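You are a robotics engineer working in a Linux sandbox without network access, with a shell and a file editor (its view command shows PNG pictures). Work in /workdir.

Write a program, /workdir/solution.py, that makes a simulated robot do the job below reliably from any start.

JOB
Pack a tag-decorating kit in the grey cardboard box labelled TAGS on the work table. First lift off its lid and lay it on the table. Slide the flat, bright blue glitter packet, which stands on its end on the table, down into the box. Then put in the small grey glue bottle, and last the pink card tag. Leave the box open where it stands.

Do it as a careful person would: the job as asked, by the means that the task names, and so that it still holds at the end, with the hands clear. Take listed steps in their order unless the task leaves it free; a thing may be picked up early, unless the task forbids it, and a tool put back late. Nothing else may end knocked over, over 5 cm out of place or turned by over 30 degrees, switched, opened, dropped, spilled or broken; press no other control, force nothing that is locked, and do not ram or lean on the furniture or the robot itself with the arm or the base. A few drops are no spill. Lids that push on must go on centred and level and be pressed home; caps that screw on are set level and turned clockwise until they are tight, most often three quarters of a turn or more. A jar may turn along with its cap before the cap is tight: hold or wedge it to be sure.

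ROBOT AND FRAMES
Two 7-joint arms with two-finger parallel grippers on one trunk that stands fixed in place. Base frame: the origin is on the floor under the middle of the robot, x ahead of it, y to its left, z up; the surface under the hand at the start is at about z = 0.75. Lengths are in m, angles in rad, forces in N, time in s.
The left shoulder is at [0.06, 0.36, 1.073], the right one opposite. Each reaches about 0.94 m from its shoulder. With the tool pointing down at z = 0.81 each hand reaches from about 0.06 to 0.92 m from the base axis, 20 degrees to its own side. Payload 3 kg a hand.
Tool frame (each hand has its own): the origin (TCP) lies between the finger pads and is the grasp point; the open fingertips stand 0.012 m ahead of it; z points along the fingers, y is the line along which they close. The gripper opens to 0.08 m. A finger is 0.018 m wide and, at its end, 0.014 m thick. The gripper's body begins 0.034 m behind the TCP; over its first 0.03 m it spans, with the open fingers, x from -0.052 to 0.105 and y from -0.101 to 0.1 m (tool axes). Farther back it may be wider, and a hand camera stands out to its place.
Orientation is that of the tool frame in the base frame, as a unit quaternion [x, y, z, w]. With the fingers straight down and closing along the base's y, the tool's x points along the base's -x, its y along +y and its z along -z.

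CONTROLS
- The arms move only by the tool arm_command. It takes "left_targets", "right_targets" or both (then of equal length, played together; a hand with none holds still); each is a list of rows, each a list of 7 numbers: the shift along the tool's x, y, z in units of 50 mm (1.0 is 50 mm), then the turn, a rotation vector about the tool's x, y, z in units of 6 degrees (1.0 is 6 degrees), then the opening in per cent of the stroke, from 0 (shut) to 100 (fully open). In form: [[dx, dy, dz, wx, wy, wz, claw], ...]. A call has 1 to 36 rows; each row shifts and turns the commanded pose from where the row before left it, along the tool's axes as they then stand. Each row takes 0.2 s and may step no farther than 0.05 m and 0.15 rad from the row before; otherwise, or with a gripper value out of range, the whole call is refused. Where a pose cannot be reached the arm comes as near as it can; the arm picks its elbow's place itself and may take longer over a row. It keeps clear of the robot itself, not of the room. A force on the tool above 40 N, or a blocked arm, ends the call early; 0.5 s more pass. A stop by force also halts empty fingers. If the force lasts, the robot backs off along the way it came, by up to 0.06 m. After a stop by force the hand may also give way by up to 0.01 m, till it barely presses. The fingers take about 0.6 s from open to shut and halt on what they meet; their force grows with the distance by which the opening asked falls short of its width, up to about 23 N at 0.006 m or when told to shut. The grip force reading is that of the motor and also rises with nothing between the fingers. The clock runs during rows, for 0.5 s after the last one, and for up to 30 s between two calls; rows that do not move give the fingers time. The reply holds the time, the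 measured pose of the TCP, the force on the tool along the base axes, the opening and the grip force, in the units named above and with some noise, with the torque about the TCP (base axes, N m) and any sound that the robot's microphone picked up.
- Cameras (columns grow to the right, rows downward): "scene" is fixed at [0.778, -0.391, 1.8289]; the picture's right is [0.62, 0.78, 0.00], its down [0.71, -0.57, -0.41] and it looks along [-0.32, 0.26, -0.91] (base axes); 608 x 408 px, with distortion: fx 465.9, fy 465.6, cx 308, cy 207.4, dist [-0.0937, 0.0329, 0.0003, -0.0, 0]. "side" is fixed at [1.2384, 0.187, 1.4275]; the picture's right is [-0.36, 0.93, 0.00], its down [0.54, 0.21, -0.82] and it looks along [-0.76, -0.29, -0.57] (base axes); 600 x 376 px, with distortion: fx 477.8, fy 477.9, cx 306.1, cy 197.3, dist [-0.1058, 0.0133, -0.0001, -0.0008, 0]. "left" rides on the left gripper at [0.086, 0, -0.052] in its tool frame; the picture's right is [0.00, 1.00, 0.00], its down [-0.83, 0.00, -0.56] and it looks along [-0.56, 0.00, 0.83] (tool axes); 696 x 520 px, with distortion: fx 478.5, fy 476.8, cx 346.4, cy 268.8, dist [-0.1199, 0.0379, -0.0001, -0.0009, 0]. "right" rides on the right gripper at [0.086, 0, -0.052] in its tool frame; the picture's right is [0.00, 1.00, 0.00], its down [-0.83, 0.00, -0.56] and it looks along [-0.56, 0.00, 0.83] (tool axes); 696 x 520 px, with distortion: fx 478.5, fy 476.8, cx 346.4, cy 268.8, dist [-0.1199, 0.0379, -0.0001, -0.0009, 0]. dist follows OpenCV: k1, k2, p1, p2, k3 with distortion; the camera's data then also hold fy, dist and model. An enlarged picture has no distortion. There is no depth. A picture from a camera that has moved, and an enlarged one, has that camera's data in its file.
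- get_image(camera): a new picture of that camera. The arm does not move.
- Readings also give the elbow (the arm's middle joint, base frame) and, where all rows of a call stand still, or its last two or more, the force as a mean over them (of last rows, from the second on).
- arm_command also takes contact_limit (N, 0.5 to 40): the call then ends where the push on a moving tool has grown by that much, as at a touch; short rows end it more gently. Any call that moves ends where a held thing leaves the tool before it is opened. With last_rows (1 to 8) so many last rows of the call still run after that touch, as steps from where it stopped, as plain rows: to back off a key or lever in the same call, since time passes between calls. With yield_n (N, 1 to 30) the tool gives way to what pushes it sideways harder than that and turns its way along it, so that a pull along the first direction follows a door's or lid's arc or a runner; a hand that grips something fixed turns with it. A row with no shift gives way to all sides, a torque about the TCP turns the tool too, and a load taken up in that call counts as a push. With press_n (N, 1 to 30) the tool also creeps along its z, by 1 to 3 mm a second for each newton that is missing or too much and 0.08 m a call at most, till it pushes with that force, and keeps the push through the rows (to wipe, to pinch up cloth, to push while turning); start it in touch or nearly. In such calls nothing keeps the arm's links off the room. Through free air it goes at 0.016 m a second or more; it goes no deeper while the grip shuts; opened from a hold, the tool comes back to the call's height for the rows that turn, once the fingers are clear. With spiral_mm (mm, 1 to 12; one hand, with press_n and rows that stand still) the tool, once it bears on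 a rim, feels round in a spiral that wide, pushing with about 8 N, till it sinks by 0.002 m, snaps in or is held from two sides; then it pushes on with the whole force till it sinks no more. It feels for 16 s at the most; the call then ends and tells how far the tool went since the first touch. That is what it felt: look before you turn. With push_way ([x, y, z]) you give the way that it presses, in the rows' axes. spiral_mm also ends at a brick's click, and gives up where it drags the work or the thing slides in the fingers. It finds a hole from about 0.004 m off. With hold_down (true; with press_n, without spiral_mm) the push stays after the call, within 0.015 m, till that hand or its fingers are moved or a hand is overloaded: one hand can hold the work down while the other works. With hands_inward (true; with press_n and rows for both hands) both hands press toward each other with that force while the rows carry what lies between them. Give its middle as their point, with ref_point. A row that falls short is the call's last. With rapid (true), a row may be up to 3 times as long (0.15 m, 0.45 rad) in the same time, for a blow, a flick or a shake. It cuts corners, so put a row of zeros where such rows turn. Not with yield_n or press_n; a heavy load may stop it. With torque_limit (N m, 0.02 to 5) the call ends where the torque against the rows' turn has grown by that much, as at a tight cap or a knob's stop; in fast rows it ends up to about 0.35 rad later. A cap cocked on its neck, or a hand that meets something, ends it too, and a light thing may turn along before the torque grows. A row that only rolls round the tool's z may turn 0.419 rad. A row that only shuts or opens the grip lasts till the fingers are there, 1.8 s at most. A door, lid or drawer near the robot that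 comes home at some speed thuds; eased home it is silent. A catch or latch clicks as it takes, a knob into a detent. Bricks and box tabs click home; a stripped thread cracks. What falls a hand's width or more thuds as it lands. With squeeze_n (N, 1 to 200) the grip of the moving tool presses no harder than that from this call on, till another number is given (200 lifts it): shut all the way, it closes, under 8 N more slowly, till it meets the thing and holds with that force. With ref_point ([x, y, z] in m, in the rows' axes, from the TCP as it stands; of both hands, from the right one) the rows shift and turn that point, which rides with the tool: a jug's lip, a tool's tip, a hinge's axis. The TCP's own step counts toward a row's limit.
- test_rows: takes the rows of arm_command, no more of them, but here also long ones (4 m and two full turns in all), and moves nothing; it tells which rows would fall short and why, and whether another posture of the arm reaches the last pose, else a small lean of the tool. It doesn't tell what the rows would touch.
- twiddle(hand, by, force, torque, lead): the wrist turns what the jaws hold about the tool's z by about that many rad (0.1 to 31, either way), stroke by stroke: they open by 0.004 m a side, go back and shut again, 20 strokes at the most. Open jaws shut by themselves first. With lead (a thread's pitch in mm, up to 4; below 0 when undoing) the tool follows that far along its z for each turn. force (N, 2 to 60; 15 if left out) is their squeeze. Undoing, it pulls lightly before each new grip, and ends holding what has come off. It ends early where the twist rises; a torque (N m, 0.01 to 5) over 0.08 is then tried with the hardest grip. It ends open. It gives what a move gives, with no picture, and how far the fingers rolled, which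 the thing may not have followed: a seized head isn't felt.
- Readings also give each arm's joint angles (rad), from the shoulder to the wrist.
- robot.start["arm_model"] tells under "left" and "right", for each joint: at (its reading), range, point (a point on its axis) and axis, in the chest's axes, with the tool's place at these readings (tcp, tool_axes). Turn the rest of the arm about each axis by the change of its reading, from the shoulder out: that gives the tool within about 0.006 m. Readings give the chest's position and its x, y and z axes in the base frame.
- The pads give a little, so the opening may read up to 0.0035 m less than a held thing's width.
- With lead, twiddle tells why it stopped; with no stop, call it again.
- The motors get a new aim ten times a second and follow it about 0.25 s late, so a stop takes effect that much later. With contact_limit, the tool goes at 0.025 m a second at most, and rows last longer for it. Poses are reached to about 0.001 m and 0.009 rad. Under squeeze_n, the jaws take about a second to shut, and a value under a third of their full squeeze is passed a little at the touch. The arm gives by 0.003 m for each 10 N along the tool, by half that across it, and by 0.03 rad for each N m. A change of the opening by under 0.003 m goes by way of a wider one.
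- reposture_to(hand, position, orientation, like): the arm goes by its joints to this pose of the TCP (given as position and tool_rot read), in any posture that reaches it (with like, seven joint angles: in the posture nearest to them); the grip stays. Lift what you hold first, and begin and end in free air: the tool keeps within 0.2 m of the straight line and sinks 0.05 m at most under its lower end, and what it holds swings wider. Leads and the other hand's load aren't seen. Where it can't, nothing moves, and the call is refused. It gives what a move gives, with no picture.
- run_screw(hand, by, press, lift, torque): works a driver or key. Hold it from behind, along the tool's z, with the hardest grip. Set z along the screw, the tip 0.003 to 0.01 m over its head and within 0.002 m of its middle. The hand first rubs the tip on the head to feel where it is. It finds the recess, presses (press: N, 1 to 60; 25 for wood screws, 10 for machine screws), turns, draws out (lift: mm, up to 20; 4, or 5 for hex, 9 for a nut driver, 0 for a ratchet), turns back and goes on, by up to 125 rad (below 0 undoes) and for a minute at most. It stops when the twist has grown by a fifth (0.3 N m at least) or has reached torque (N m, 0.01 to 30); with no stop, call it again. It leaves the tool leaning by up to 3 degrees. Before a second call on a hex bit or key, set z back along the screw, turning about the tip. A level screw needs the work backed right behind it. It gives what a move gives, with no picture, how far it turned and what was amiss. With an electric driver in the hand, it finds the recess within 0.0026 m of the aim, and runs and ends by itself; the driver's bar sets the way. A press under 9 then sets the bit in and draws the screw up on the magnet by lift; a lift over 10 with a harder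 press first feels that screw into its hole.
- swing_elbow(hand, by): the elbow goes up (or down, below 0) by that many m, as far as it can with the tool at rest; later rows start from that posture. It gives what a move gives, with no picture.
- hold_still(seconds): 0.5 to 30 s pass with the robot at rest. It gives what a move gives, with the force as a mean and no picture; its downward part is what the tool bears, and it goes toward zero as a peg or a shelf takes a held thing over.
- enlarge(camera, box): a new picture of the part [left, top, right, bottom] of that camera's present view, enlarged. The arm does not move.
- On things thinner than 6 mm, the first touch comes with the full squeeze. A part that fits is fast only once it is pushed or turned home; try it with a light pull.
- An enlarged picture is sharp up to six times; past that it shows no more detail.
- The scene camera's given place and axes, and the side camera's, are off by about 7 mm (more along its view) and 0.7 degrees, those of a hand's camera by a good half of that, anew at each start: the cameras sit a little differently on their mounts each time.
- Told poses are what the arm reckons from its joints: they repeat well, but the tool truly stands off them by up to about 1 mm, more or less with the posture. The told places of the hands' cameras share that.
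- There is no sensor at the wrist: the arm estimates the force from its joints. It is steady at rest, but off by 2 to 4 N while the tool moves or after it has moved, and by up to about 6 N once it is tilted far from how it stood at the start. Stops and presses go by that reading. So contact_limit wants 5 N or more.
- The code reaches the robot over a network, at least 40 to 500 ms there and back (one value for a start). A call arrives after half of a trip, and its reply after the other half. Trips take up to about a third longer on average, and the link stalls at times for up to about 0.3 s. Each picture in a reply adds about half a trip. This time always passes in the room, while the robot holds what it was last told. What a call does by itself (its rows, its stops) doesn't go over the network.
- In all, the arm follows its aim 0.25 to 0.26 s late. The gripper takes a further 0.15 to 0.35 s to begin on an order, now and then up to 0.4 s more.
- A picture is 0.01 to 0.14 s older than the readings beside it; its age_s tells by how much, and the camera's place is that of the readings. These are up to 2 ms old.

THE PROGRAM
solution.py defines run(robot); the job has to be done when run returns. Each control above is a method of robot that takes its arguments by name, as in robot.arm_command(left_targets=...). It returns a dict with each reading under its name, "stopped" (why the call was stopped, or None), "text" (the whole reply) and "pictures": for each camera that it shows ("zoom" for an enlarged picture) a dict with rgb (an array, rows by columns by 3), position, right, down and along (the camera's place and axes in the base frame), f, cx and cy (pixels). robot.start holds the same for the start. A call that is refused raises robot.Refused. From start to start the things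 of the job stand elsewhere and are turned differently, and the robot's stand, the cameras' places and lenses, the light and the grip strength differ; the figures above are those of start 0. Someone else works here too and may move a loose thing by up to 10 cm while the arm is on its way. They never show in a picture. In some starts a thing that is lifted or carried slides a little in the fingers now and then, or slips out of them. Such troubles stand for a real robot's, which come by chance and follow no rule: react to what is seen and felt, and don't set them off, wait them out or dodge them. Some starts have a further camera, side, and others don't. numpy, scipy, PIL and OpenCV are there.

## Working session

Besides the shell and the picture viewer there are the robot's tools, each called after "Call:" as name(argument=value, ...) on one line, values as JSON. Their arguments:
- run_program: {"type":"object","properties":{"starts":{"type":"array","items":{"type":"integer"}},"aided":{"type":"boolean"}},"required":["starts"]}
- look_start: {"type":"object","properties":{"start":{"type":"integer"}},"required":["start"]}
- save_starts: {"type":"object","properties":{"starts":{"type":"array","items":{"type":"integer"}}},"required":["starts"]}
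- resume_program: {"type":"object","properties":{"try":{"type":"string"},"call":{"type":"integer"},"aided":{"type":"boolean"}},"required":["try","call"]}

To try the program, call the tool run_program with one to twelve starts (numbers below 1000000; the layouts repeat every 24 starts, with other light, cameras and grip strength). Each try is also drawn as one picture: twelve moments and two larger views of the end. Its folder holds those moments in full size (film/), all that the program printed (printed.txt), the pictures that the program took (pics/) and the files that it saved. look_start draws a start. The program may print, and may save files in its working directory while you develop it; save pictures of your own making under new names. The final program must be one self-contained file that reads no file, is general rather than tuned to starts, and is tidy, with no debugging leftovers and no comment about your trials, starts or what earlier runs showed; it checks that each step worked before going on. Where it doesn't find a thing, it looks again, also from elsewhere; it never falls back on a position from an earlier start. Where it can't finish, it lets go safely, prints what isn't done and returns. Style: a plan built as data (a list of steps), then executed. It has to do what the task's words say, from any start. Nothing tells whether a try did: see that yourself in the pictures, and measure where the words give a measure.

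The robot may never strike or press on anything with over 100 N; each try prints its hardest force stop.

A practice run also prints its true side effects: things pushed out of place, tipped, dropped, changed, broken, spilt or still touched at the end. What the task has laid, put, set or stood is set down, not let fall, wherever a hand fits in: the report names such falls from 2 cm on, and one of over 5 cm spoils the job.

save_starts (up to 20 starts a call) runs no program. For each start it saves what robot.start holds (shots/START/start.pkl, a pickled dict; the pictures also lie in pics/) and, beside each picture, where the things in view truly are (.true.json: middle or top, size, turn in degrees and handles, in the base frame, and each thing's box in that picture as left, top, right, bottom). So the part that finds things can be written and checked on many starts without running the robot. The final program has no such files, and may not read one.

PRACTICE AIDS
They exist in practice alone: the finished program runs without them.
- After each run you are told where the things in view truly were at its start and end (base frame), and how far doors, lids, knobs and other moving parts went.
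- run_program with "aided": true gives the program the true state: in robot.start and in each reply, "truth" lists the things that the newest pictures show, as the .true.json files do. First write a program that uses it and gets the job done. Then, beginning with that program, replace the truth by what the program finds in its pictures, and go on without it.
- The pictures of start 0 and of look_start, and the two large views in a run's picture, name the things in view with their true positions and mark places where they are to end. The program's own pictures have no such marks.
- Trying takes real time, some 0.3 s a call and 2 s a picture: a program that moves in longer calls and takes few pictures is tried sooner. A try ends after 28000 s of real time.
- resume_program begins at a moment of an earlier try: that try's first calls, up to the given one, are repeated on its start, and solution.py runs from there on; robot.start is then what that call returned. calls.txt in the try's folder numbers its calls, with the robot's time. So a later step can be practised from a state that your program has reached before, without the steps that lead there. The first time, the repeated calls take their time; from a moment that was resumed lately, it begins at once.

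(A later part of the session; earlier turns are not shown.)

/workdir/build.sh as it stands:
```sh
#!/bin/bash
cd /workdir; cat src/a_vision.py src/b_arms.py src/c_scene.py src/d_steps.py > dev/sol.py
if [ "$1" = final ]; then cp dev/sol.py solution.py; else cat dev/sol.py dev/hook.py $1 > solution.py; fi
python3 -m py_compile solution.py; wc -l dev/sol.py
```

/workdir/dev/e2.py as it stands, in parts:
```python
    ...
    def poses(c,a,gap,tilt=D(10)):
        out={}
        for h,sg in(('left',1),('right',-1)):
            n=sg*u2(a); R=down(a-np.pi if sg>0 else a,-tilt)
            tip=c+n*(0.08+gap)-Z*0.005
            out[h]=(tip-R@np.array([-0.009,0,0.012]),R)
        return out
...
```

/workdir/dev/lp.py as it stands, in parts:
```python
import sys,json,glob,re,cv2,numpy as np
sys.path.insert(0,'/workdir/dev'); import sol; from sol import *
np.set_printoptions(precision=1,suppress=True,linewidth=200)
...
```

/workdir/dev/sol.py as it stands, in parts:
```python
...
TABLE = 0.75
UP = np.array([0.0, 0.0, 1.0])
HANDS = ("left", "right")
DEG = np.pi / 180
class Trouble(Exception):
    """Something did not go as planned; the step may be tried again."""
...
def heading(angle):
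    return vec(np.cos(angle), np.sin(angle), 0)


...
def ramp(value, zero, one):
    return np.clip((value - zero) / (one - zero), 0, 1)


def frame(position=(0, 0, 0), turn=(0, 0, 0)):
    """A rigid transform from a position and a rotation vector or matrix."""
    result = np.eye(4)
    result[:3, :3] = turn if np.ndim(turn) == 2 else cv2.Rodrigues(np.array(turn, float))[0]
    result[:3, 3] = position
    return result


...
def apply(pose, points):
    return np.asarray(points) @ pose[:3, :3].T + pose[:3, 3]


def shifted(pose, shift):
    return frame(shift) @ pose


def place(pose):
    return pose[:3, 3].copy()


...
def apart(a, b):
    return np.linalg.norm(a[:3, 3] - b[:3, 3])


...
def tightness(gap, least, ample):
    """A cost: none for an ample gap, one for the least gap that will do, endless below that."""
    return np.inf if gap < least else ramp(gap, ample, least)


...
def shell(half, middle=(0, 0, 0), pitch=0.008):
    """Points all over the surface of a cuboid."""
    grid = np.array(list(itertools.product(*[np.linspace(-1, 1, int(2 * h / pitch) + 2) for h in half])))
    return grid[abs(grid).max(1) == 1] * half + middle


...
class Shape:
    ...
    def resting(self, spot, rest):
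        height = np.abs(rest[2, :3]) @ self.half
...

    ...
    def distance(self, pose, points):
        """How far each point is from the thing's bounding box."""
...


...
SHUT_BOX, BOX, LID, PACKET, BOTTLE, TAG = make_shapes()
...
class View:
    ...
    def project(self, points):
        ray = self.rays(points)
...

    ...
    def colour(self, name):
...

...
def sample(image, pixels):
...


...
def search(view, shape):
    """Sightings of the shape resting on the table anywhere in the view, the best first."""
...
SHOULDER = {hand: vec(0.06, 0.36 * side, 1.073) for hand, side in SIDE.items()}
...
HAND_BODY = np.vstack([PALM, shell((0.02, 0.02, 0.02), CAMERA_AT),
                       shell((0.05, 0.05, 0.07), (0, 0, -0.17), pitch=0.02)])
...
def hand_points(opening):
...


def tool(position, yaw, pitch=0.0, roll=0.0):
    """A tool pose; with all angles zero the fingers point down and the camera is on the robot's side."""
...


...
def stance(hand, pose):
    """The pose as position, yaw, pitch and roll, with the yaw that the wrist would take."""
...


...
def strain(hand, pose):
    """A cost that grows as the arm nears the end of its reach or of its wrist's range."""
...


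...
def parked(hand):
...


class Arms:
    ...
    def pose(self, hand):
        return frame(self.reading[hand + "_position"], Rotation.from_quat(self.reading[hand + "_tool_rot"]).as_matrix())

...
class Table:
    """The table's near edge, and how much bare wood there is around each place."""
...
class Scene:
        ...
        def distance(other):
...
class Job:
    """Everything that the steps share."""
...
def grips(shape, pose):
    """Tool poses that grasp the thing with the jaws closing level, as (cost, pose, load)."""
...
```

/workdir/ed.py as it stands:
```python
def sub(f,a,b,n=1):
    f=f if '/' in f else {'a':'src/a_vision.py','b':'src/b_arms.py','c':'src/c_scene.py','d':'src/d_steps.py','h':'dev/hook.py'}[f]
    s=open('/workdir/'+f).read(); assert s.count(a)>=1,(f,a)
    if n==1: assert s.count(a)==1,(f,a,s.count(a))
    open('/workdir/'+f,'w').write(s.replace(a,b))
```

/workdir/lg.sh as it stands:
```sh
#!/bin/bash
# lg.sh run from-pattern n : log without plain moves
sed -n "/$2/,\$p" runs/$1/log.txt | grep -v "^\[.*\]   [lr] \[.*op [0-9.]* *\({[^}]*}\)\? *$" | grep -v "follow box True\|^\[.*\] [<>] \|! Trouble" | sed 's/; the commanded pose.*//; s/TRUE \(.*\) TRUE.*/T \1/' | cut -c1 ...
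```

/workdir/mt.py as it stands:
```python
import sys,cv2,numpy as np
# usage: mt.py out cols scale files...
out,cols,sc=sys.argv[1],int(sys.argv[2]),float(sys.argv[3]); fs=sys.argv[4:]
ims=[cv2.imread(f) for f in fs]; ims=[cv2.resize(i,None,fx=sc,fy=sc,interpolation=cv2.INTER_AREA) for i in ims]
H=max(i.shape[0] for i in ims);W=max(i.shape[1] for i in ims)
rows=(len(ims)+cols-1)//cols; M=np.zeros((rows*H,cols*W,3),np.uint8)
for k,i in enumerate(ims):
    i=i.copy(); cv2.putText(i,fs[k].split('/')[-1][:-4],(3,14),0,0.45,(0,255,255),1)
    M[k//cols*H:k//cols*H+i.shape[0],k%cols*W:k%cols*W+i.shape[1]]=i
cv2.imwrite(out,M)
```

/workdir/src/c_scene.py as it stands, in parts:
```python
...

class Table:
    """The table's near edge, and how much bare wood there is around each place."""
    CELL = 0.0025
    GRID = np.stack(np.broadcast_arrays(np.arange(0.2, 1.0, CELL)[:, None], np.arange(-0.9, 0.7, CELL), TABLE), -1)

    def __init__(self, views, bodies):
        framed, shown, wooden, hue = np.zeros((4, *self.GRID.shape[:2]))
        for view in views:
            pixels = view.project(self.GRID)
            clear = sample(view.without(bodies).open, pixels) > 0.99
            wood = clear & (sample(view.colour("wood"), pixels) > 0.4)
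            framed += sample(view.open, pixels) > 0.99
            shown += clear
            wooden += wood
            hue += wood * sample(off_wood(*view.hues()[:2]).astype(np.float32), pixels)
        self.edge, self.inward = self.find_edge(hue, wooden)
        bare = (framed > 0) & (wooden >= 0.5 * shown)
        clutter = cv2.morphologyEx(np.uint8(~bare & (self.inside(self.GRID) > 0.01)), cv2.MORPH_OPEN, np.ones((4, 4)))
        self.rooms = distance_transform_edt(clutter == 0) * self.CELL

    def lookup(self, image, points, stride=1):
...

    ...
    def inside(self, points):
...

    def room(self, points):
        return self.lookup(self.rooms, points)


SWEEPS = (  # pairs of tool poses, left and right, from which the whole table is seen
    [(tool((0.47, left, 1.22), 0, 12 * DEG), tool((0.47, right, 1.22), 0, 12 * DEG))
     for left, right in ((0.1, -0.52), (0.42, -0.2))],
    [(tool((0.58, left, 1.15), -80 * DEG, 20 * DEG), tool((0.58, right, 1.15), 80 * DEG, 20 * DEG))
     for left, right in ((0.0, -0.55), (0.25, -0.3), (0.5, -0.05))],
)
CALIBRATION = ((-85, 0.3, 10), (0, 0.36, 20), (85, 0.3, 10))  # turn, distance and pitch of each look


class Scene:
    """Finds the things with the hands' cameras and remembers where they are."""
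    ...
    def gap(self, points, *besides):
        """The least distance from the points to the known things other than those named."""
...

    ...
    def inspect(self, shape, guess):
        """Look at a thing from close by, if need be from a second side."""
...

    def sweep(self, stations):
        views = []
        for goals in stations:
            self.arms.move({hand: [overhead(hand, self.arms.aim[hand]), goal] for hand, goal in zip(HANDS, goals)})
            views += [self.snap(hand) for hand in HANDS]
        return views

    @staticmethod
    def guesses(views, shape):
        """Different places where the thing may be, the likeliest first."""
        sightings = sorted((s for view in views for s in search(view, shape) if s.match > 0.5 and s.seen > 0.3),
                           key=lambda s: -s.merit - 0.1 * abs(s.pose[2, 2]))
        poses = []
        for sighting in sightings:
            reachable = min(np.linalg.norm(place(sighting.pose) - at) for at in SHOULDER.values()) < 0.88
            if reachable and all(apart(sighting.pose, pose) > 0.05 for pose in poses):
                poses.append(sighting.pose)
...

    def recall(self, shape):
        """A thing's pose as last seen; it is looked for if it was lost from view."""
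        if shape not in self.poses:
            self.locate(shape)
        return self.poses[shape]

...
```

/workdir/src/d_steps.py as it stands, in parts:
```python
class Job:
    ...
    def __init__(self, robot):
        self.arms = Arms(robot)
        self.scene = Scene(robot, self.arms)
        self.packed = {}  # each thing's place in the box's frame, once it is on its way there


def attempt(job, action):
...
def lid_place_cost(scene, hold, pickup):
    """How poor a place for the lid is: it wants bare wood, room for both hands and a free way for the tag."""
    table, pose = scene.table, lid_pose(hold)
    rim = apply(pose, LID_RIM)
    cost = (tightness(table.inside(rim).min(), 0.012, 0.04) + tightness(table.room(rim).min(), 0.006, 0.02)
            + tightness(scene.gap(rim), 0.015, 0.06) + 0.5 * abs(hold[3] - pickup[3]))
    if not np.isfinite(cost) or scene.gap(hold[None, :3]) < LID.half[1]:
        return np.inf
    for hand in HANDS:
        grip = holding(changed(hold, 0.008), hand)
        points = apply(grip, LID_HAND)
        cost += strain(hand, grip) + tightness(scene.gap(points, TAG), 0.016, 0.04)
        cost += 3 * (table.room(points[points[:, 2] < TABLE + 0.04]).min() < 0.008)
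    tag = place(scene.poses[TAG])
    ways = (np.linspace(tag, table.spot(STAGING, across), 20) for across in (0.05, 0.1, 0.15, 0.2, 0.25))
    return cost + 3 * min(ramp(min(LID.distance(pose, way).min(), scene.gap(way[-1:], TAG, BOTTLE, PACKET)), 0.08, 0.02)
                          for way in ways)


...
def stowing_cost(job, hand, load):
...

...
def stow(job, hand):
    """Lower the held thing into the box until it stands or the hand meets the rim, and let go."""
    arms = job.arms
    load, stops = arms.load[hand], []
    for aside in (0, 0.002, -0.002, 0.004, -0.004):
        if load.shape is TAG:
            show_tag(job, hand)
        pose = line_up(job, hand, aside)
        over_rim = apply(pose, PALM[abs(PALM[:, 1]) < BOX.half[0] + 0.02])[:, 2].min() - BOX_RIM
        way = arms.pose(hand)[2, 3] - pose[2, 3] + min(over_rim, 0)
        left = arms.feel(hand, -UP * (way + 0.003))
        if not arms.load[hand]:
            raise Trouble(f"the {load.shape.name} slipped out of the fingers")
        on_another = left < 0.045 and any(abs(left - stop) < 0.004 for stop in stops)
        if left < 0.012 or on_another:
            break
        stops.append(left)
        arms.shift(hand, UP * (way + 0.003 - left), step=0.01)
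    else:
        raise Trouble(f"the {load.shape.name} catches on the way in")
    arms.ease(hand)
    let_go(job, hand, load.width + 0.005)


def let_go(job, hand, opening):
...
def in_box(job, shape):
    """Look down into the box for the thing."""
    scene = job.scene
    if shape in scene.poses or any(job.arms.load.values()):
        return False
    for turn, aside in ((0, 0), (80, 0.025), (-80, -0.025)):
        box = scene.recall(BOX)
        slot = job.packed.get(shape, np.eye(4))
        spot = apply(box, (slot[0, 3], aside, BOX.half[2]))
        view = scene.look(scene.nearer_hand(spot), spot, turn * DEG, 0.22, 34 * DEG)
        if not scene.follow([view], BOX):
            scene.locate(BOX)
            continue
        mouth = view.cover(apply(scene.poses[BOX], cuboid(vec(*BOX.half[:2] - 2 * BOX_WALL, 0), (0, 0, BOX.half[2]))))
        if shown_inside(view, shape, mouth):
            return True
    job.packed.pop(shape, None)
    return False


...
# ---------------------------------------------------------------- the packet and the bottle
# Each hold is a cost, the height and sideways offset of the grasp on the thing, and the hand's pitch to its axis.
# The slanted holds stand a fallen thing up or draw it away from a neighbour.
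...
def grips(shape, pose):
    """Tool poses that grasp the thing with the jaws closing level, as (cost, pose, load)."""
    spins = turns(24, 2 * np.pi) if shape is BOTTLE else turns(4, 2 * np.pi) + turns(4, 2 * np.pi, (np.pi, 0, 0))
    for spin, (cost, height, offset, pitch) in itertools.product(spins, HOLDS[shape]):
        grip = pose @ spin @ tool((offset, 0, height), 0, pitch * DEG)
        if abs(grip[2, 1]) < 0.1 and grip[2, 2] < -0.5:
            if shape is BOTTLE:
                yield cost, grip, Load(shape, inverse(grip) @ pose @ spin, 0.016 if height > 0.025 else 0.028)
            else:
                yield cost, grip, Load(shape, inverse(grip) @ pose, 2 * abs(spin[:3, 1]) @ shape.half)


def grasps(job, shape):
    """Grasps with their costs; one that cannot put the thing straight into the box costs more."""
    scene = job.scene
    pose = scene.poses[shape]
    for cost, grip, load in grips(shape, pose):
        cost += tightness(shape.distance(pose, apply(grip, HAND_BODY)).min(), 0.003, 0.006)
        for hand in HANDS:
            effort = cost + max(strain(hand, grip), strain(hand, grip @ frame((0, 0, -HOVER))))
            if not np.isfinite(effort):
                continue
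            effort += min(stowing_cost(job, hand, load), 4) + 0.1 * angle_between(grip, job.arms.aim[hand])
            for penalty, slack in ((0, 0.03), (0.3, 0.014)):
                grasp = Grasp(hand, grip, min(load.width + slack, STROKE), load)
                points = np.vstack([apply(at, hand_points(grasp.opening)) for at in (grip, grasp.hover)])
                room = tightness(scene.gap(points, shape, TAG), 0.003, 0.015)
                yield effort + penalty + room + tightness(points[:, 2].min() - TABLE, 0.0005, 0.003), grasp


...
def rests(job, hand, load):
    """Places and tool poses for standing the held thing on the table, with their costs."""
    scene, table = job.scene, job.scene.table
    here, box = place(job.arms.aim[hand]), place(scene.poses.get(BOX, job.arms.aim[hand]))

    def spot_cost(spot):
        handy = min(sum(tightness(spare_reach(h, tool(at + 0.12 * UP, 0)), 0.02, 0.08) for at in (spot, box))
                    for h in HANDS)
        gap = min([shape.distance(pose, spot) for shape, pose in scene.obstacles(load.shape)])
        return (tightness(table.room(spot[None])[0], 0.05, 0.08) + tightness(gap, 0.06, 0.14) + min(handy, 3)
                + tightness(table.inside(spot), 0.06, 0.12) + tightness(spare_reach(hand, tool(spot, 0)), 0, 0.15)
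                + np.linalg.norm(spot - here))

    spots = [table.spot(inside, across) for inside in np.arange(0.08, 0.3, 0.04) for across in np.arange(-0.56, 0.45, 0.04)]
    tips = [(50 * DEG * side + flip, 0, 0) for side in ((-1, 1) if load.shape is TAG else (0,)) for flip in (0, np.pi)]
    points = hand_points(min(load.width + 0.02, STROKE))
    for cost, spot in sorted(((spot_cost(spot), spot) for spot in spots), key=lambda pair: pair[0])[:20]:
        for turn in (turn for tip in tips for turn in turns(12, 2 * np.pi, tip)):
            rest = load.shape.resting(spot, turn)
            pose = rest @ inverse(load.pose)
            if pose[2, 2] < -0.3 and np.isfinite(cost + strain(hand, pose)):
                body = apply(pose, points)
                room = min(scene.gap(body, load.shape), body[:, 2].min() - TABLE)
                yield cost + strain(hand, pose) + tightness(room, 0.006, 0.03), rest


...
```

View /workdir/pics/a.png

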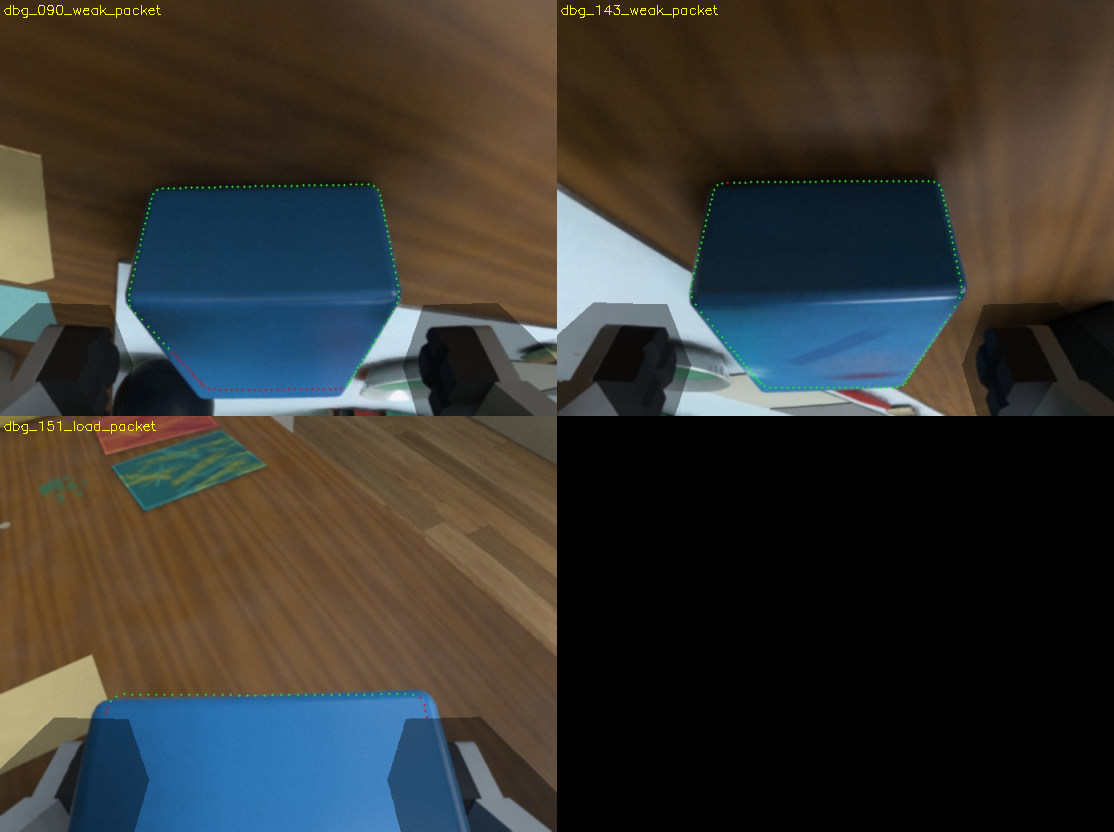

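```bash
cd /workdir && cat > solution.py <<'E'
def run(robot):
    def go(rows, **k):
        r = robot.arm_command(right_targets=rows, **k)
        t = [x for x in robot.get_image(camera='right').get('truth', []) if 'glitter' in x['name']]
        print(r['time'], r['right_position'], r['right_opening'], (r['stopped'] or '')[:60], [(x['centre'], x.get('tilt')) for x in t])
    o = robot.start.get('right_opening', 0.07)
    go([[0, 0, 0.06 / 0.05 / 6, 0, 0, 0, 87]] * 6 + [[0, 0, 0, 0, 0, 0, 87]])
    go([[0, 0, 0, 0, 0, 0, 0]] * 2)
    go([[0, 0, -0.2, 0, 0, 0, 0]] * 3 + [[0, 0, 0, 0, 0, 0, 0]])
    for _ in range(4):
        go([[0, 0.1, 0, 0, 0, 0, 0]] * 2 + [[0, -0.1, 0, 0, 0, 0, 0]] * 2)
E
```

```text
(no output)
```

Call:
resume_program(try="019_start51", call=60, aided=true)

```text
start 51: the program ran to its end; ended at 135 s after 14 calls; force stops 0; side effects: blue pack is still touched; picture: runs/021_start51/film.png
truly, at the start (base frame, m): grey tag box lid middle [0.509, -0.17, 0.882], turned -39.0 degrees; work table top [0.83, -0.05, 0.75], turned -90.0 degrees; blue glitter pack middle [0.604, -0.345, 0.806], turned -166.0 degrees; small glue bottle middle [0.472, -0.026, 0.792], turned 91.0 degrees; pink card tag middle [0.47, 0.144, 0.75], turned -84.0 degrees; grey tag box middle [0.509, -0.17, 0.82], turned -39.0 degrees
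truly, at the end (base frame, m): grey tag box lid middle [0.63, 0.178, 0.761], turned -75.0 degrees; work table top [0.83, -0.05, 0.75], turned -90.0 degrees; blue glitter pack middle [0.612, -0.343, 0.807], turned -166.0 degrees; small glue bottle middle [0.472, -0.026, 0.792], turned 91.0 degrees; pink card tag middle [0.47, 0.144, 0.75], turned -84.0 degrees; grey tag box middle [0.509, -0.17, 0.82], turned -39.0 degrees; beige card tag middle [0.75, -0.49, 0.75], turned -90.0 degrees; green paint dish middle [0.85, -0.2, 0.762], turned -90.0 degrees; teal card tag middle [0.858, -0.492, 0.75], turned -87.0 degrees; black glass paperweight middle [0.911, -0.384, 0.787], turned -90.0 degrees; red flat brush middle [0.764, -0.06, 0.758], turned -86.0 degrees; punch lever middle [0.786, -0.65, 0.844], turned to -0.0 degrees (shut 0.0, open 13.0); cream cover board middle [0.852, -0.063, 0.754], turned -87.0 degrees; blue glued book block middle [0.553, 0.61, 0.786], turned 3.0 degrees; punch pin middle [0.85, -0.65, 0.794], slid to 0.0 (shut 0.0, open 0.009); teal painted board middle [0.55, -0.71, 0.751], turned -86.0 degrees
truly, parts that move: punch lever turns from 0 (shut) to 13 (open) degrees: -0 at the start, -0 to -0 on the way, -0 at the end; left table drawer slides from 0 (shut) to 320 (open) mm: 0 at the start, 0 to 0 on the way, 0 at the end; punch pin slides from 0 (shut) to 9 (open) mm: 0 at the start, 0 to 0 on the way, 0 at the end
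125.3 [0.6193, -0.3411, 0.8422] 0.07  [([0.604, -0.345, 0.806], 0)]
127.4 [0.6193, -0.3411, 0.8423] 0.0398  [([0.604, -0.345, 0.806], 0)]
128.9 [0.6189, -0.3412, 0.872] 0.0393  [([0.612, -0.343, 0.806], 0)]
130.5 [0.6193, -0.3406, 0.8727] 0.0393  [([0.612, -0.343, 0.807], 0)]
132.1 [0.6194, -0.3405, 0.8725] 0.0393  [([0.612, -0.342, 0.806], 0)]
133.6 [0.6193, -0.3408, 0.8722] 0.0393  [([0.612, -0.343, 0.807], 0)]
135.2 [0.6189, -0.341, 0.8726] 0.0393  [([0.612, -0.343, 0.807], 0)]
```

```bash
cd /workdir && ./build.sh && cat > dev/mock.py <<'E'
import sys, pickle, time
sys.path.insert(0, '/workdir/dev')
from sol import *
import sol
np.set_printoptions(precision=3, suppress=True, linewidth=200)
class R:
    start = {f'{h}_{k}': v for h in HANDS for k, v in (('position', place(parked(h))), ('tool_rot', [0,1,0,0]), ('opening', .08))}
def mock(edge=0.41):
    job = Job(R()); job.arms.park = lambda *h: None; job.arms.can_follow = lambda p: True
    t = Table.__new__(Table); t.edge, t.inward = edge, 0.0
    G = Table.GRID
    clutter = (G[...,0] > edge + 0.32) | (G[...,1] > 0.49) | (G[...,1] < -0.62)
    t.rooms = distance_transform_edt(~clutter) * Table.CELL
    job.scene.table = t
    return job
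def put(job, shape, x, y, yaw, tip=(0,0,0)):
    job.scene.poses[shape] = shape.resting((x, y), frame(turn=UP*yaw*DEG) @ frame(turn=tip))
SIDE_, EDGE_ = (np.pi/2,0,0), (0,np.pi/2,0)
E
grep -h "follow glue bottle" runs/020_start{60,76}/log.txt | tail -8 | cut -c1-170; grep -h "test:" runs/020_start{60,76,69,58,66}/log.txt | cut -c1-250 | head; cat > /tmp/t1.py <<'E'
import sys; sys.path.insert(0,'/workdir/dev')
from mock import *
job=mock(); put(job,BOX,.559,-.146,122); put(job,LID,.554,.364,45); put(job,TAG,.578,.212,92,SIDE_); put(job,BOTTLE,.618,.148,133,SIDE_)
pose=job.scene.poses[BOTTLE]
for cost,grip,load in grips(BOTTLE,pose):
    print(cost, np.degrees(stance('right',grip)[3:]).round(), place(grip), 'body',BOTTLE.distance(pose, apply(grip, HAND_BODY)).min().round(4),'low',(apply(grip,hand_points(0.04))[:,2].min()-TABLE).round(4),[strain(h,grip) for h in HANDS])
E
python3 /tmp/t1.py
```

```text
1610 dev/sol.py
[ 337.2 c152] follow glue bottle True m0.74 s1.00 [615.7 -99.7 764. ] x78.8 up-0 moved 0.3 TRUE [ 617. -100.  764.] -101.0 tilt 90
[ 339.4 c154] follow glue bottle True m0.74 s1.00 [615.9 -99.7 764. ] x78.7 up0 moved 0.2 TRUE [ 617. -100.  764.] -101.0 tilt 90
[  65.7 c30] follow glue bottle True m0.99 s1.00 [514.  -55.6 792.5] x-4.9 up1 moved 2.4 TRUE [516. -55. 792.] -157.0 tilt 0
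[ 255.0 c122] follow glue bottle True m0.95 s1.00 [513.9 -55.3 792.5] x-4.8 up1 moved 0.3 TRUE [516. -55. 792.] -157.0 tilt 0
[ 261.0 c126] follow glue bottle True m1.00 s1.00 [513.7 -55.8 792.5] x-4.5 up1 moved 0.5 TRUE [516. -55. 792.] -157.0 tilt 0
[ 302.9 c149] follow glue bottle True m0.84 s1.00 [488.4 -98.2 764. ] x-28.0 up0 moved 1.6 TRUE [490. -99. 764.] 152.0 tilt 90
[ 304.3 c151] follow glue bottle True m0.84 s1.00 [488.3 -98.2 764. ] x-28.0 up0 moved 0.1 TRUE [490. -99. 764.] 152.0 tilt 90
[ 305.8 c153] follow glue bottle True m0.84 s1.00 [488.1 -98.6 764. ] x-27.9 up0 moved 0.4 TRUE [490. -99. 764.] 152.0 tilt 90
1 [223. -45.  -0.] [0.646 0.174 0.764] body 0.0212 low -0.0383 [np.float64(0.15143258643778626), np.float64(inf)]
1 [223. -45.  -0.] [0.617 0.147 0.759] body 0.0 low -0.0433 [np.float64(0.11514931845276727), np.float64(inf)]
1 [223. -20.  -0.] [0.617 0.147 0.759] body 0.002 low -0.0059 [np.float64(0.039127661032676016), np.float64(inf)]
1 [43. 45.  0.] [0.646 0.174 0.764] body 0.0212 low -0.0019 [np.float64(0.29301185800665813), np.float64(inf)]
1 [43. 20.  0.] [0.617 0.147 0.759] body 0.002 low -0.0059 [np.float64(0.4053167834117685), np.float64(inf)]
1 [43. 45.  0.] [0.617 0.147 0.759] body 0.0 low -0.0069 [np.float64(0.32929512599167765), np.float64(inf)]
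```

```bash
cd /workdir && ls shots | tr '\n' ' '; python3 - <<'E'
import json,glob,pickle
L={}
for s in range(24):
    d={}
    for f in glob.glob(f'/workdir/shots/{s}/**/*.true.json',recursive=True)+glob.glob(f'/workdir/shots/{s+24}/**/*.true.json',recursive=True):
        j=json.load(open(f)); j=j if isinstance(j,list) else j.get('things',j)
        for t in j: d[t['name']]=t
    L[s]=d
    g=lambda n:(lambda t:(round(t['centre'][0]*1000),round(t['centre'][1]*1000),t['yaw']) if t else None)(d.get(n))
    print(s,g('work table') if 'centre' in d.get('work table',{}) else d.get('work table',{}).get('top'),g('grey tag box lid'),g('blue glitter pack'),g('small glue bottle'),g('pink card tag'))
pickle.dump(L,open('/workdir/dev/layouts.pkl','wb'))
al={}
for d in L.values():
    if 'work table' not in d: continue
    o=d['work table'].get('top',d['work table'].get('centre'))
    for n,t in d.items():
        if 'centre' in t and n not in al: al[n]=(round(t['centre'][0]-o[0]+0.42,3),round(t['centre'][1]-o[1],3),t.get('size'),t['yaw'])
for n,v in al.items():
    if v[0]<0.46 and v[2]: print(n,v)
E
```

```text
0 1 10 11 12 13 14 15 16 17 18 19 2 20 21 22 23 3 4 5 6 7 8 9 0 [0.78, -0.05, 0.75] (552, -53, -132.0) (443, -561, 105.0) (589, 207, 44.0) (585, 109, 146.0)
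1 [0.83, -0.05, 0.75] (579, -214, 94.0) (471, -244, -162.0) (610, 142, -10.0) (626, 309, -32.0)
2 [0.83, -0.1, 0.75] (635, 15, -96.0) (571, -330, -86.0) (441, -199, -150.0) (491, 68, -52.0)
3 [0.83, -0.05, 0.75] (509, -170, -39.0) (604, -345, -166.0) (472, -26, 91.0) (470, 144, -84.0)
4 [0.83, -0.05, 0.75] (570, -245, -133.0) (450, -265, 91.0) (516, -55, -157.0) (625, 166, -28.0)
5 [0.83, -0.05, 0.75] (493, -83, -160.0) (633, -278, -122.0) (654, 82, 65.0) (463, 251, 9.0)
6 [0.83, -0.1, 0.75] (501, -105, -105.0) (467, -246, 46.0) (519, 216, 29.0) (563, 22, 105.0)
7 [0.88, -0.05, 0.75] (577, -128, 59.0) (710, -402, -9.0) (589, 126, -148.0) (622, 258, -142.0)
8 [0.88, -0.05, 0.75] (671, 11, 106.0) (506, -596, 102.0) (515, 46, -5.0) (600, 227, 130.0)
9 [0.78, -0.05, 0.75] (477, -242, 155.0) (471, -415, -13.0) (375, 258, 25.0) (413, 76, 115.0)
10 [0.78, -0.05, 0.75] (478, -109, -126.0) (594, -376, 179.0) (596, 107, -103.0) (458, 140, -29.0)
11 [0.83, -0.1, 0.75] (501, -313, 42.0) (639, -291, 7.0) (516, 227, -74.0) (609, 109, 33.0)
12 [0.83, -0.1, 0.75] (578, -222, 33.0) (553, -368, -94.0) (457, 115, -100.0) (514, -84, 171.0)
13 [0.88, -0.05, 0.75] (685, -374, 112.0) (496, -487, 21.0) (688, -54, 149.0) (722, 155, 0.0)
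14 [0.83, -0.05, 0.75] (545, -52, 166.0) (505, -185, 139.0) (571, 271, -43.0) (477, 159, 115.0)
15 [0.78, -0.1, 0.75] (535, -339, 97.0) (414, -459, -159.0) (521, -36, 110.0) (420, 249, -180.0)
16 [0.83, 0.0, 0.75] (533, -196, 47.0) (476, -373, 90.0) (652, 157, 147.0) (659, 347, -17.0)
17 [0.83, -0.05, 0.75] (631, -333, -82.0) (498, -348, -112.0) (494, 113, -149.0) (548, 430, 171.0)
18 [0.83, -0.05, 0.75] (568, -274, -79.0) (661, -569, 119.0) (605, 112, 61.0) (475, -11, 90.0)
19 [0.78, 0.0, 0.75] (440, 25, -37.0) (493, -217, -63.0) (384, 298, -96.0) (437, 435, -72.0)
20 [0.78, -0.05, 0.75] (446, -186, -86.0) (607, -584, 65.0) (559, -176, 107.0) (409, 111, -31.0)
21 [0.83, -0.1, 0.75] (559, -146, 122.0) (583, -413, 171.0) (566, 99, -130.0) (578, 212, 92.0)
22 [0.88, -0.05, 0.75] (615, -231, 51.0) (495, -510, 160.0) (668, -74, 35.0) (614, 425, -80.0)
23 [0.83, -0.1, 0.75] (486, -136, -68.0) (478, -638, 165.0) (649, -200, 154.0) (447, 47, -93.0)Traceback (most recent call last):
  File "<stdin>", line 17, in <module>
KeyError: 'yaw'
```

```bash
cd /workdir && python3 - <<'E'
import pickle
L=pickle.load(open('/workdir/dev/layouts.pkl','rb'))
al={}
for d in L.values():
    o=d['work table'].get('top',d['work table'].get('centre'))
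    for n,t in d.items():
        if 'centre' in t and n not in al: al[n]=(round(t['centre'][0]-o[0]+0.42,3),round(t['centre'][1]-o[1],3),t['centre'][2],t.get('size'),t.get('yaw'))
print(L[0]['work table'])
for n,v in sorted(al.items(),key=lambda kv:kv[1][0]):
    if v[0]<0.45 and v[3] and v[2]>0.74: print(n,v)
E
python3 mt.py pics/a.png 4 1 runs/020_start69/room.jpg runs/020_start70/room.jpg runs/020_start87/room.jpg; ./lg.sh 020_start78 FORCED 34
```

```text
{'name': 'work table', 'top': [0.78, -0.05, 0.75], 'size': [1.96, 0.8], 'yaw': -90.0}
blue glitter pack (0.083, -0.511, 0.806, [0.071, 0.04, 0.111], 105.0)
grey tag box lid (0.192, -0.003, 0.882, [0.16, 0.091, 0.022], -132.0)
grey tag box (0.192, -0.003, 0.82, [0.151, 0.082, 0.14], -132.0)
pink card tag (0.225, 0.159, 0.75, [0.056, 0.1, 0.001], 146.0)
small glue bottle (0.229, 0.257, 0.792, [0.028, 0.028, 0.085], 44.0)
beige card tag (0.34, -0.44, 0.75, [0.056, 0.1, 0.001], -90.0)
wooden paste brush (0.34, 0.21, 0.758, [0.2, 0.03, 0.01], -88.0)
bone folder (0.35, 0.401, 0.756, [0.149, 0.022, 0.006], -82.0)
red flat brush (0.354, -0.01, 0.758, [0.2, 0.024, 0.01], -86.0)
paste dish (0.42, 0.29, 0.762, [0.09, 0.088, 0.017], -90.0)
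grey cover board (0.435, 0.15, 0.754, [0.154, 0.111, 0.002], -87.0)
green paint dish (0.44, -0.15, 0.762, [0.09, 0.088, 0.017], -90.0)
cream cover board (0.442, -0.013, 0.754, [0.154, 0.111, 0.002], -87.0)
[ 141.5 c68] FORCED DROP glitter packet 0.6
[ 141.5 c68] TROUBLE forced drop
[ 144.7 c70] inside glitter packet True 4516 T [ 497. -176.  946.] 12.0 tilt 0
[ 153.2 c73] follow glue bottle True m1.00 s1.00 [519.5 215.2 792.5] x-11.0 up1 moved 0.7 TRUE [519. 216. 792.] 29.0 tilt 0
[ 159.4 c77] follow glue bottle True m0.97 s1.00 [519.3 215.5 792.5] x-11.5 up1 moved 0.4 TRUE [519. 216. 792.] 29.0 tilt 0
[ 168.3 c82]    SOUND  [[1.0, 0.0, 0.0], [0.0, 1.0, 0.0], [0.0, 0.0, 1.0]] heard: thud
[ 170.2 c82] FORCED DROP glue bottle 0.3
[ 170.2 c82] TROUBLE forced drop
[ 178.7 c85] inside glue bottle True 1636 T [481. 147. 764.] 63.0 tilt 90
[ 181.9 c87] follow card tag True m0.99 s1.00 [563.6  22.1 750.4] x-75.6 up-0 moved 0.9 TRUE [563.  22. 750.] 105.0 tilt 0
[ 198.9 c92] follow card tag True m1.00 s0.73 [563.3  21.  750.4] x-75.1 up-0 moved 1.1 TRUE [563.  22. 750.] 105.0 tilt 0
[ 202.1 c94]   l [584.7  26.6 763.2] [-105.1   -0.1    0.2] err [-0.1 -0.2  7.3] 0.1 F [ 0.1 -1.3 -0.5] op 0.016 {'contact_limit': 5} stopped in row 2 (left hand): the fo
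[ 209.5 c97] follow card tag True m0.99 s1.00 [526.8  86.3 750.4] x-74.1 up-0 moved 1.6 TRUE [526.  87. 750.] 106.0 tilt 0
[ 219.3 c100] follow card tag True m0.83 s0.87 [526.9  86.3 750.4] x-74.3 up-0 moved 0.1 TRUE [526.  87. 750.] 106.0 tilt 0
[ 223.5 c103]   l [526.8  86.  763.2] [-74.3   0.    0.3] err [ 0.5 -0.1  7.7] 0.2 F [ 0.5 -0.6  1. ] op 0.0683 {'contact_limit': 5} stopped in row 2 (left hand): the for
[ 229.6 c106] follow card tag True m0.82 s1.00 [481.   98.8 750.4] x-88.1 up-0 moved 2.9 TRUE [481.  99. 750.] 92.0 tilt 0
[ 239.5 c109] follow card tag True m0.70 s0.73 [481.   98.4 750.4] x-88.2 up-0 moved 0.4 TRUE [481.  99. 750.] 92.0 tilt 0
[ 243.7 c112]   l [503.3  98.  763.3] [-118.5    0.    -0. ] err [ 0.1 -0.8  7.3] 0.1 F [-0.2  0.5 -0.8] op 0.0164 {'contact_limit': 5} stopped in row 2 (left hand): the 
[ 249.6 c115] follow card tag True m1.00 s1.00 [436.3  99.4 750.4] x-88.0 up-0 moved 2.3 TRUE [436. 101. 750.] 92.0 tilt 0
[ 263.0 c120] follow card tag True m0.99 s0.96 [437.3 100.2 750.4] x-88.1 up-0 moved 1.3 TRUE [436. 101. 750.] 92.0 tilt 0
[ 273.6 c125]   r [389.   97.2 754.8] [92.2 -0.1 55.9] err [-0.3 -0.5 -3.5] 0.2 F [ 0.6  0.1 -3.6] op 0.0097  stopped in row 3 (right hand): the held thing left the tool;
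[ 294.9 c133] load card tag True m0.99 s0.88 in hand [-1.2  0.  54. ] lean [-1.   0.1] world [ 531.6 -104.3  987.1] TRUE [ 531. -104.  987.] 0.0 tilt 90
[ 308.3 c138]   r [514.5 -73.5 953.6] [74.6 -0.6 -0.1] err [-0.1  0.3 99.1] 0.4 F [-2.2 -0.1  0.7] op 0.0008 {'contact_limit': 6} stopped in row 4 (right hand): the force
[ 318.9 c142] load card tag True m0.94 s0.88 in hand [-1.2  0.  54.2] lean [-1.   0.1] world [ 532.4 -105.2  985. ] TRUE [ 532. -105.  985.] 0.0 tilt 90
[ 331.2 c146]   r [512.4 -73.  953.7] [74.6 -0.6 -0.1] err [-0.1 -0.3 98.4] 0.3 F [-1.3 -0.7  1.3] op 0.0008 {'contact_limit': 6} stopped in row 4 (right hand): the force
[ 341.9 c150] load card tag True m0.96 s0.88 in hand [-1.1  0.  54. ] lean [-1.   0.1] world [ 532.3 -105.   985.2] TRUE [ 532. -105.  985.] 0.0 tilt 90
[ 354.3 c154]   r [516.9 -73.7 954.5] [74.7 -0.9 -0.3] err [ 0.6 -0.1 99.2] 0.2 F [ 0.2 -0.9  0.6] op 0.0008 {'contact_limit': 6} stopped in row 4 (right hand): the force
[ 364.9 c158] load card tag True m0.95 s0.87 in hand [-1.   0.  53.8] lean [-1.   0.1] world [ 532.7 -104.6  985.9] TRUE [ 532. -104.  985.] 0.0 tilt 90
[ 377.2 c162]   r [510.2 -72.1 954.5] [74.6 -1.1 -0.2] err [-0.3 -0.3 99.4] 0.1 F [-1.6  0.4  0.2] op 0.0008 {'contact_limit': 6} stopped in row 4 (right hand): the force
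[ 387.8 c166] load card tag True m0.95 s0.88 in hand [-0.9  0.  53.8] lean [-1.   0.1] world [ 532.4 -104.5  986.6] TRUE [ 532. -104.  986.] 0.0 tilt 90
[ 400.1 c170]   r [518.2 -74.4 953.6] [74.4 -0.8  0.1] err [-0.1 -0.3 98.7] 0.3 F [ 0.5  1.  -1.7] op 0.0008 {'contact_limit': 6} stopped in row 4 (right hand): the force
[ 402.2 c171] TROUBLE the card tag catches on the way in
[ 427.7 c180] follow card tag True m1.00 s1.00 [ 646.8 -242.8  750.4] x119.9 up-0 moved 32.4 TRUE [ 646. -243.  750.] 120.0 tilt 0
[ 439.1 c183]   r [ 650.  -243.9  821.3] [119.7   0.3   0.6] err [ 3.2 -1.1 34.3] 0.7 F [ 1.9  0.3 -0.8] op 0.0679 {'contact_limit': 12} stopped in row 4 (right hand): th
```

View /workdir/pics/a.png

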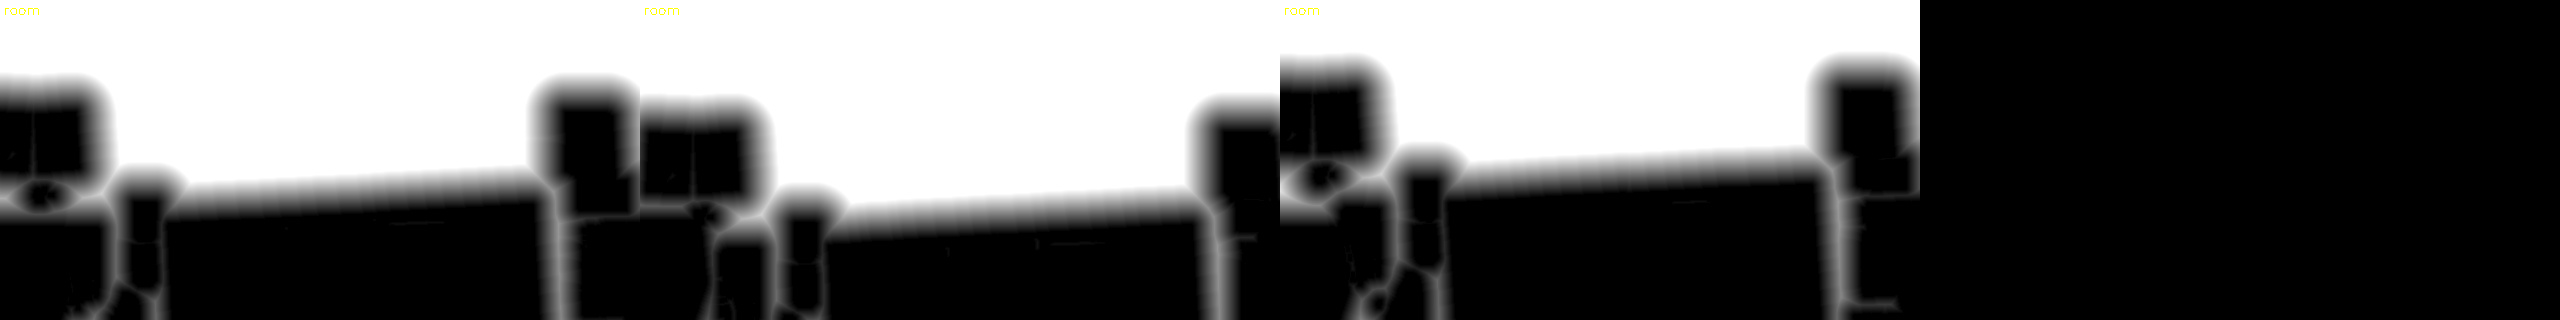

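```bash
cd /workdir && cat > /tmp/e3.py <<'E'
import sys; sys.path.insert(0,'/workdir')
from ed import sub
# crowding
sub('c','''    def room(self, points):
        return self.lookup(self.rooms, points)
''','''    def room(self, points):
        return self.lookup(self.rooms, points)

    def crowding(self, points):
        """A cost for a hand that comes low over clutter, whose height is not known."""
        lowest = points[self.room(points) < 0.012, 2].min(initial=np.inf)
        return CROWDED * ramp(lowest - TABLE, 0.11, 0.07)

    def is_fixture(self, shape, pose):
        """Whether this has lain among the clutter from the first and only looks like the thing."""
        spot = place(pose)[None, None]
        shown = [sample(view.colour(shape.colour), view.project(spot)).item() for view in self.views]
        return self.room(spot).item() == 0 and sum(shown) > 1
''')
sub('c','''class Table:
''','''CROWDED = 4.0


class Table:
''')
sub('c','''        framed, shown, wooden, hue = np.zeros((4, *self.GRID.shape[:2]))
''','''        self.views = views
        framed, shown, wooden, hue = np.zeros((4, *self.GRID.shape[:2]))
''')
sub('d','''        cost += strain(hand, grip) + tightness(scene.gap(points, TAG), 0.016, 0.04)
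        cost += 3 * (table.room(points[points[:, 2] < TABLE + 0.04]).min() < 0.008)
''','''        cost += strain(hand, grip) + tightness(scene.gap(points, TAG), 0.016, 0.04) + 2 * table.crowding(points)
''')
s=open('/workdir/src/c_scene.py').read()
a=s.index('    @staticmethod\n    def guesses'); b=s.index('    def recall(')
s=s[:a]+'''    def plausible(self, shape, pose):
        """Whether a sighting is within reach, and neither in the box nor part of the clutter."""
        spot = place(pose)
        boxed = shape is not BOX and BOX in self.poses and BOX.distance(self.poses[BOX], spot) == 0
        fixed = self.table is not None and self.table.is_fixture(shape, pose)
        return min(np.linalg.norm(spot - at) for at in SHOULDER.values()) < 0.88 and not boxed and not fixed

    def guesses(self, views, shape):
        """Different places where the thing may be, the likeliest first."""
        sightings = sorted((s for view in views for s in search(view, shape) if s.match > 0.5 and s.seen > 0.3),
                           key=lambda s: -s.merit - 0.1 * abs(s.pose[2, 2]))
        poses = []
        for sighting in sightings:
            if all(apart(sighting.pose, pose) > 0.05 for pose in poses) and self.plausible(shape, sighting.pose):
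                poses.append(sighting.pose)
        return poses[:3]

    def finds(self, shape, views=()):
        """Look for a thing: where it was, where these views suggest, or else anywhere on the table."""
        if shape in self.poses and self.inspect(shape, self.poses[shape]):
            return True
        self.poses.pop(shape, None)
        return any(self.inspect(shape, guess) for stations in ([], *SWEEPS)
                   for guess in self.guesses(self.sweep(stations) or views, shape))

    def locate(self, shape, views=()):
        if not self.finds(shape, views):
            raise Trouble(f"the {shape.name} is not found")

'''+s[b:]
open('/workdir/src/c_scene.py','w').write(s)
sub('d','''once it is on its way there
''','''once it is on its way there
        self.released = set()  # the things that were let go in the box
''')
sub('d','''    let_go(job, hand, load.width + 0.005)
''','''    job.released.add(load.shape)
    let_go(job, hand, load.width + 0.005)
''')
sub('d','''    """Look down into the box for the thing."""
    scene = job.scene
    if shape in scene.poses or any(job.arms.load.values()):
        return False
''','''    """Look down into the box for the thing. One that was not let go there is first looked for on the table."""
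    scene = job.scene
    if any(job.arms.load.values()) or (shape not in job.released and scene.finds(shape)):
        return False
''')
sub('d','''    job.packed.pop(shape, None)
    return False''','''    job.released.discard(shape)
    return False''')
s=open('/workdir/src/d_steps.py').read()
a=s.index('# Each hold is a cost'); b=s.index('HOVER = ')
s=s[:a]+'''# Each hold is a cost, the grasp's height on the thing's axis, its depth under the side that the hand leans to
# (None: on the axis), and the hand's pitch to the axis. Slanted holds stand a fallen thing up.

HOLDS = {
    PACKET: [(0, 0.0495, None, 0), (0.3, 0.0545, None, 0), (0.6, 0.0545, 0.02, 0), (0.6, 0.0545, 0.051, 0)]
            + [(1, 0.038, 0.016, pitch) for pitch in (-65, -45, -25, 25, 45, 65, 80)],
    BOTTLE: [(0, 0.0445, None, 0), (1, 0.038, None, 25), (1, 0.038, None, -25), (1, 0.038, None, 45),
             (1, 0.037, 0.010, -45), (1, 0.037, 0.010, -55), (1, -0.002, 0.009, 70)],
}
'''+s[b:]
open('/workdir/src/d_steps.py','w').write(s)
sub('d','''    for spin, (cost, height, offset, pitch) in itertools.product(spins, HOLDS[shape]):
        grip = pose @ spin @ tool((offset, 0, height), 0, pitch * DEG)
        if abs(grip[2, 1]) < 0.1 and grip[2, 2] < -0.5:
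            if shape is BOTTLE:''','''    for spin, (cost, height, depth, pitch) in itertools.product(spins, HOLDS[shape]):
        side = shape.half[0] if shape is BOTTLE else abs(spin[:3, 0]) @ shape.half
        offset = 0 if depth is None else np.copysign(1, pitch) * (side - depth)
        grip = pose @ spin @ tool((offset, 0, height), 0, pitch * DEG)
        if abs(grip[2, 1]) < 0.1 and grip[2, 2] < -0.4 and abs(offset) < side:
            if shape is BOTTLE:''')
sub('d','''                room = tightness(scene.gap(points, shape, TAG), 0.003, 0.015)
''','''                room = tightness(scene.gap(points, shape, TAG), 0.003, 0.015) + 0.3 * scene.table.crowding(points)
''')
sub('d','''                yield cost + strain(hand, pose) + tightness(room, 0.006, 0.03), rest''','''                yield cost + strain(hand, pose) + tightness(room, 0.006, 0.03) + table.crowding(body), rest''')
E
python3 /tmp/e3.py && ./build.sh && cat > dev/mc.py <<'E'
import sys; sys.path.insert(0,'/workdir/dev')
from mock import *
L=pickle.load(open('/workdir/dev/layouts.pkl','rb'))
N={BOX:'grey tag box lid',PACKET:'blue glitter pack',BOTTLE:'small glue bottle',TAG:'pink card tag'}
def layout(i, shapes):
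    d=L[i]; top=d['work table']['top']; job=mock(top[0]-0.42)
    for s in shapes:
        t=d[N[s]]; put(job,s,*t['centre'][:2],t['yaw'],SIDE_ if s is TAG else (0,0,0))
    return job
def plan(job,shape):
    for cost,g in sorted(grasps(job,shape),key=lambda o:o[0])[:24]:
        if np.isfinite(cost) and (np.isfinite(stowing_cost(job,g.hand,g.load)) or any(np.isfinite(c) for c,_ in rests(job,g.hand,g.load))): return cost,g
if __name__=='__main__':
    rng=np.random.default_rng(int(sys.argv[1])); res={}
    for k in range(int(sys.argv[2])):
        i=k%24
        for shape,tip,name in ((PACKET,SIDE_,'flat'),(PACKET,EDGE_,'edge'),(BOTTLE,SIDE_,'bottle')):
            job=layout(i,(BOX,PACKET,BOTTLE,TAG) if shape is PACKET else (BOX,BOTTLE,TAG)); p0=place(job.scene.poses[shape])
            while True:
                p=p0+rng.uniform(.03,.13)*heading(rng.uniform(0,7)); put(job,shape,p[0],p[1],rng.uniform(0,360),tip)
                if job.scene.gap(apply(job.scene.poses[shape],shell(shape.half)),shape,TAG)>0.001: break
            if job.scene.table.inside(p)<0.005: r='floor'
            else:
                r='ok' if plan(job,shape) else 'no'
                if r=='no':
                    g=job.scene.gap(apply(job.scene.poses[shape],shell(shape.half)),shape,TAG); keep=job.scene.poses; job.scene.poses={shape:keep[shape],BOX:shifted(keep[BOX],UP*0)}
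                    job.scene.gap=lambda *a:1.0
                    r='near' if plan(job,shape) else 'reach'; print(i,name,r,p[:2].round(3),round(g,3),flush=True)
            res.setdefault(name,[]).append(r)
    for n,r in res.items(): print(n,{k:r.count(k) for k in set(r)})
E
(time python3 dev/mc.py 1 48) 2>&1 | tail -45
```

```text
1635 dev/sol.py
1 flat near [ 0.488 -0.272] 0.013
8 bottle near [0.475 0.069] 0.092
13 bottle reach [ 0.745 -0.111] 0.153
19 bottle reach [0.435 0.252] 0.115
20 bottle near [ 0.593 -0.159] 0.086
22 bottle reach [ 0.68  -0.041] 0.102
1 bottle reach [0.678 0.151] 0.254
4 bottle near [ 0.48  -0.141] 0.053
5 bottle near [0.683 0.096] 0.134
6 flat near [ 0.556 -0.214] 0.006
6 bottle reach [0.475 0.178] 0.155
7 bottle reach [0.557 0.141] 0.14
8 bottle near [0.549 0.059] 0.019
23 bottle reach [ 0.702 -0.174] 0.108
flat {'ok': 40, 'floor': 6, 'near': 2}
edge {'ok': 41, 'floor': 7}
bottle {'ok': 31, 'floor': 5, 'reach': 7, 'near': 5}

real	0m15.937s
user	0m15.889s
sys	0m0.180s
```

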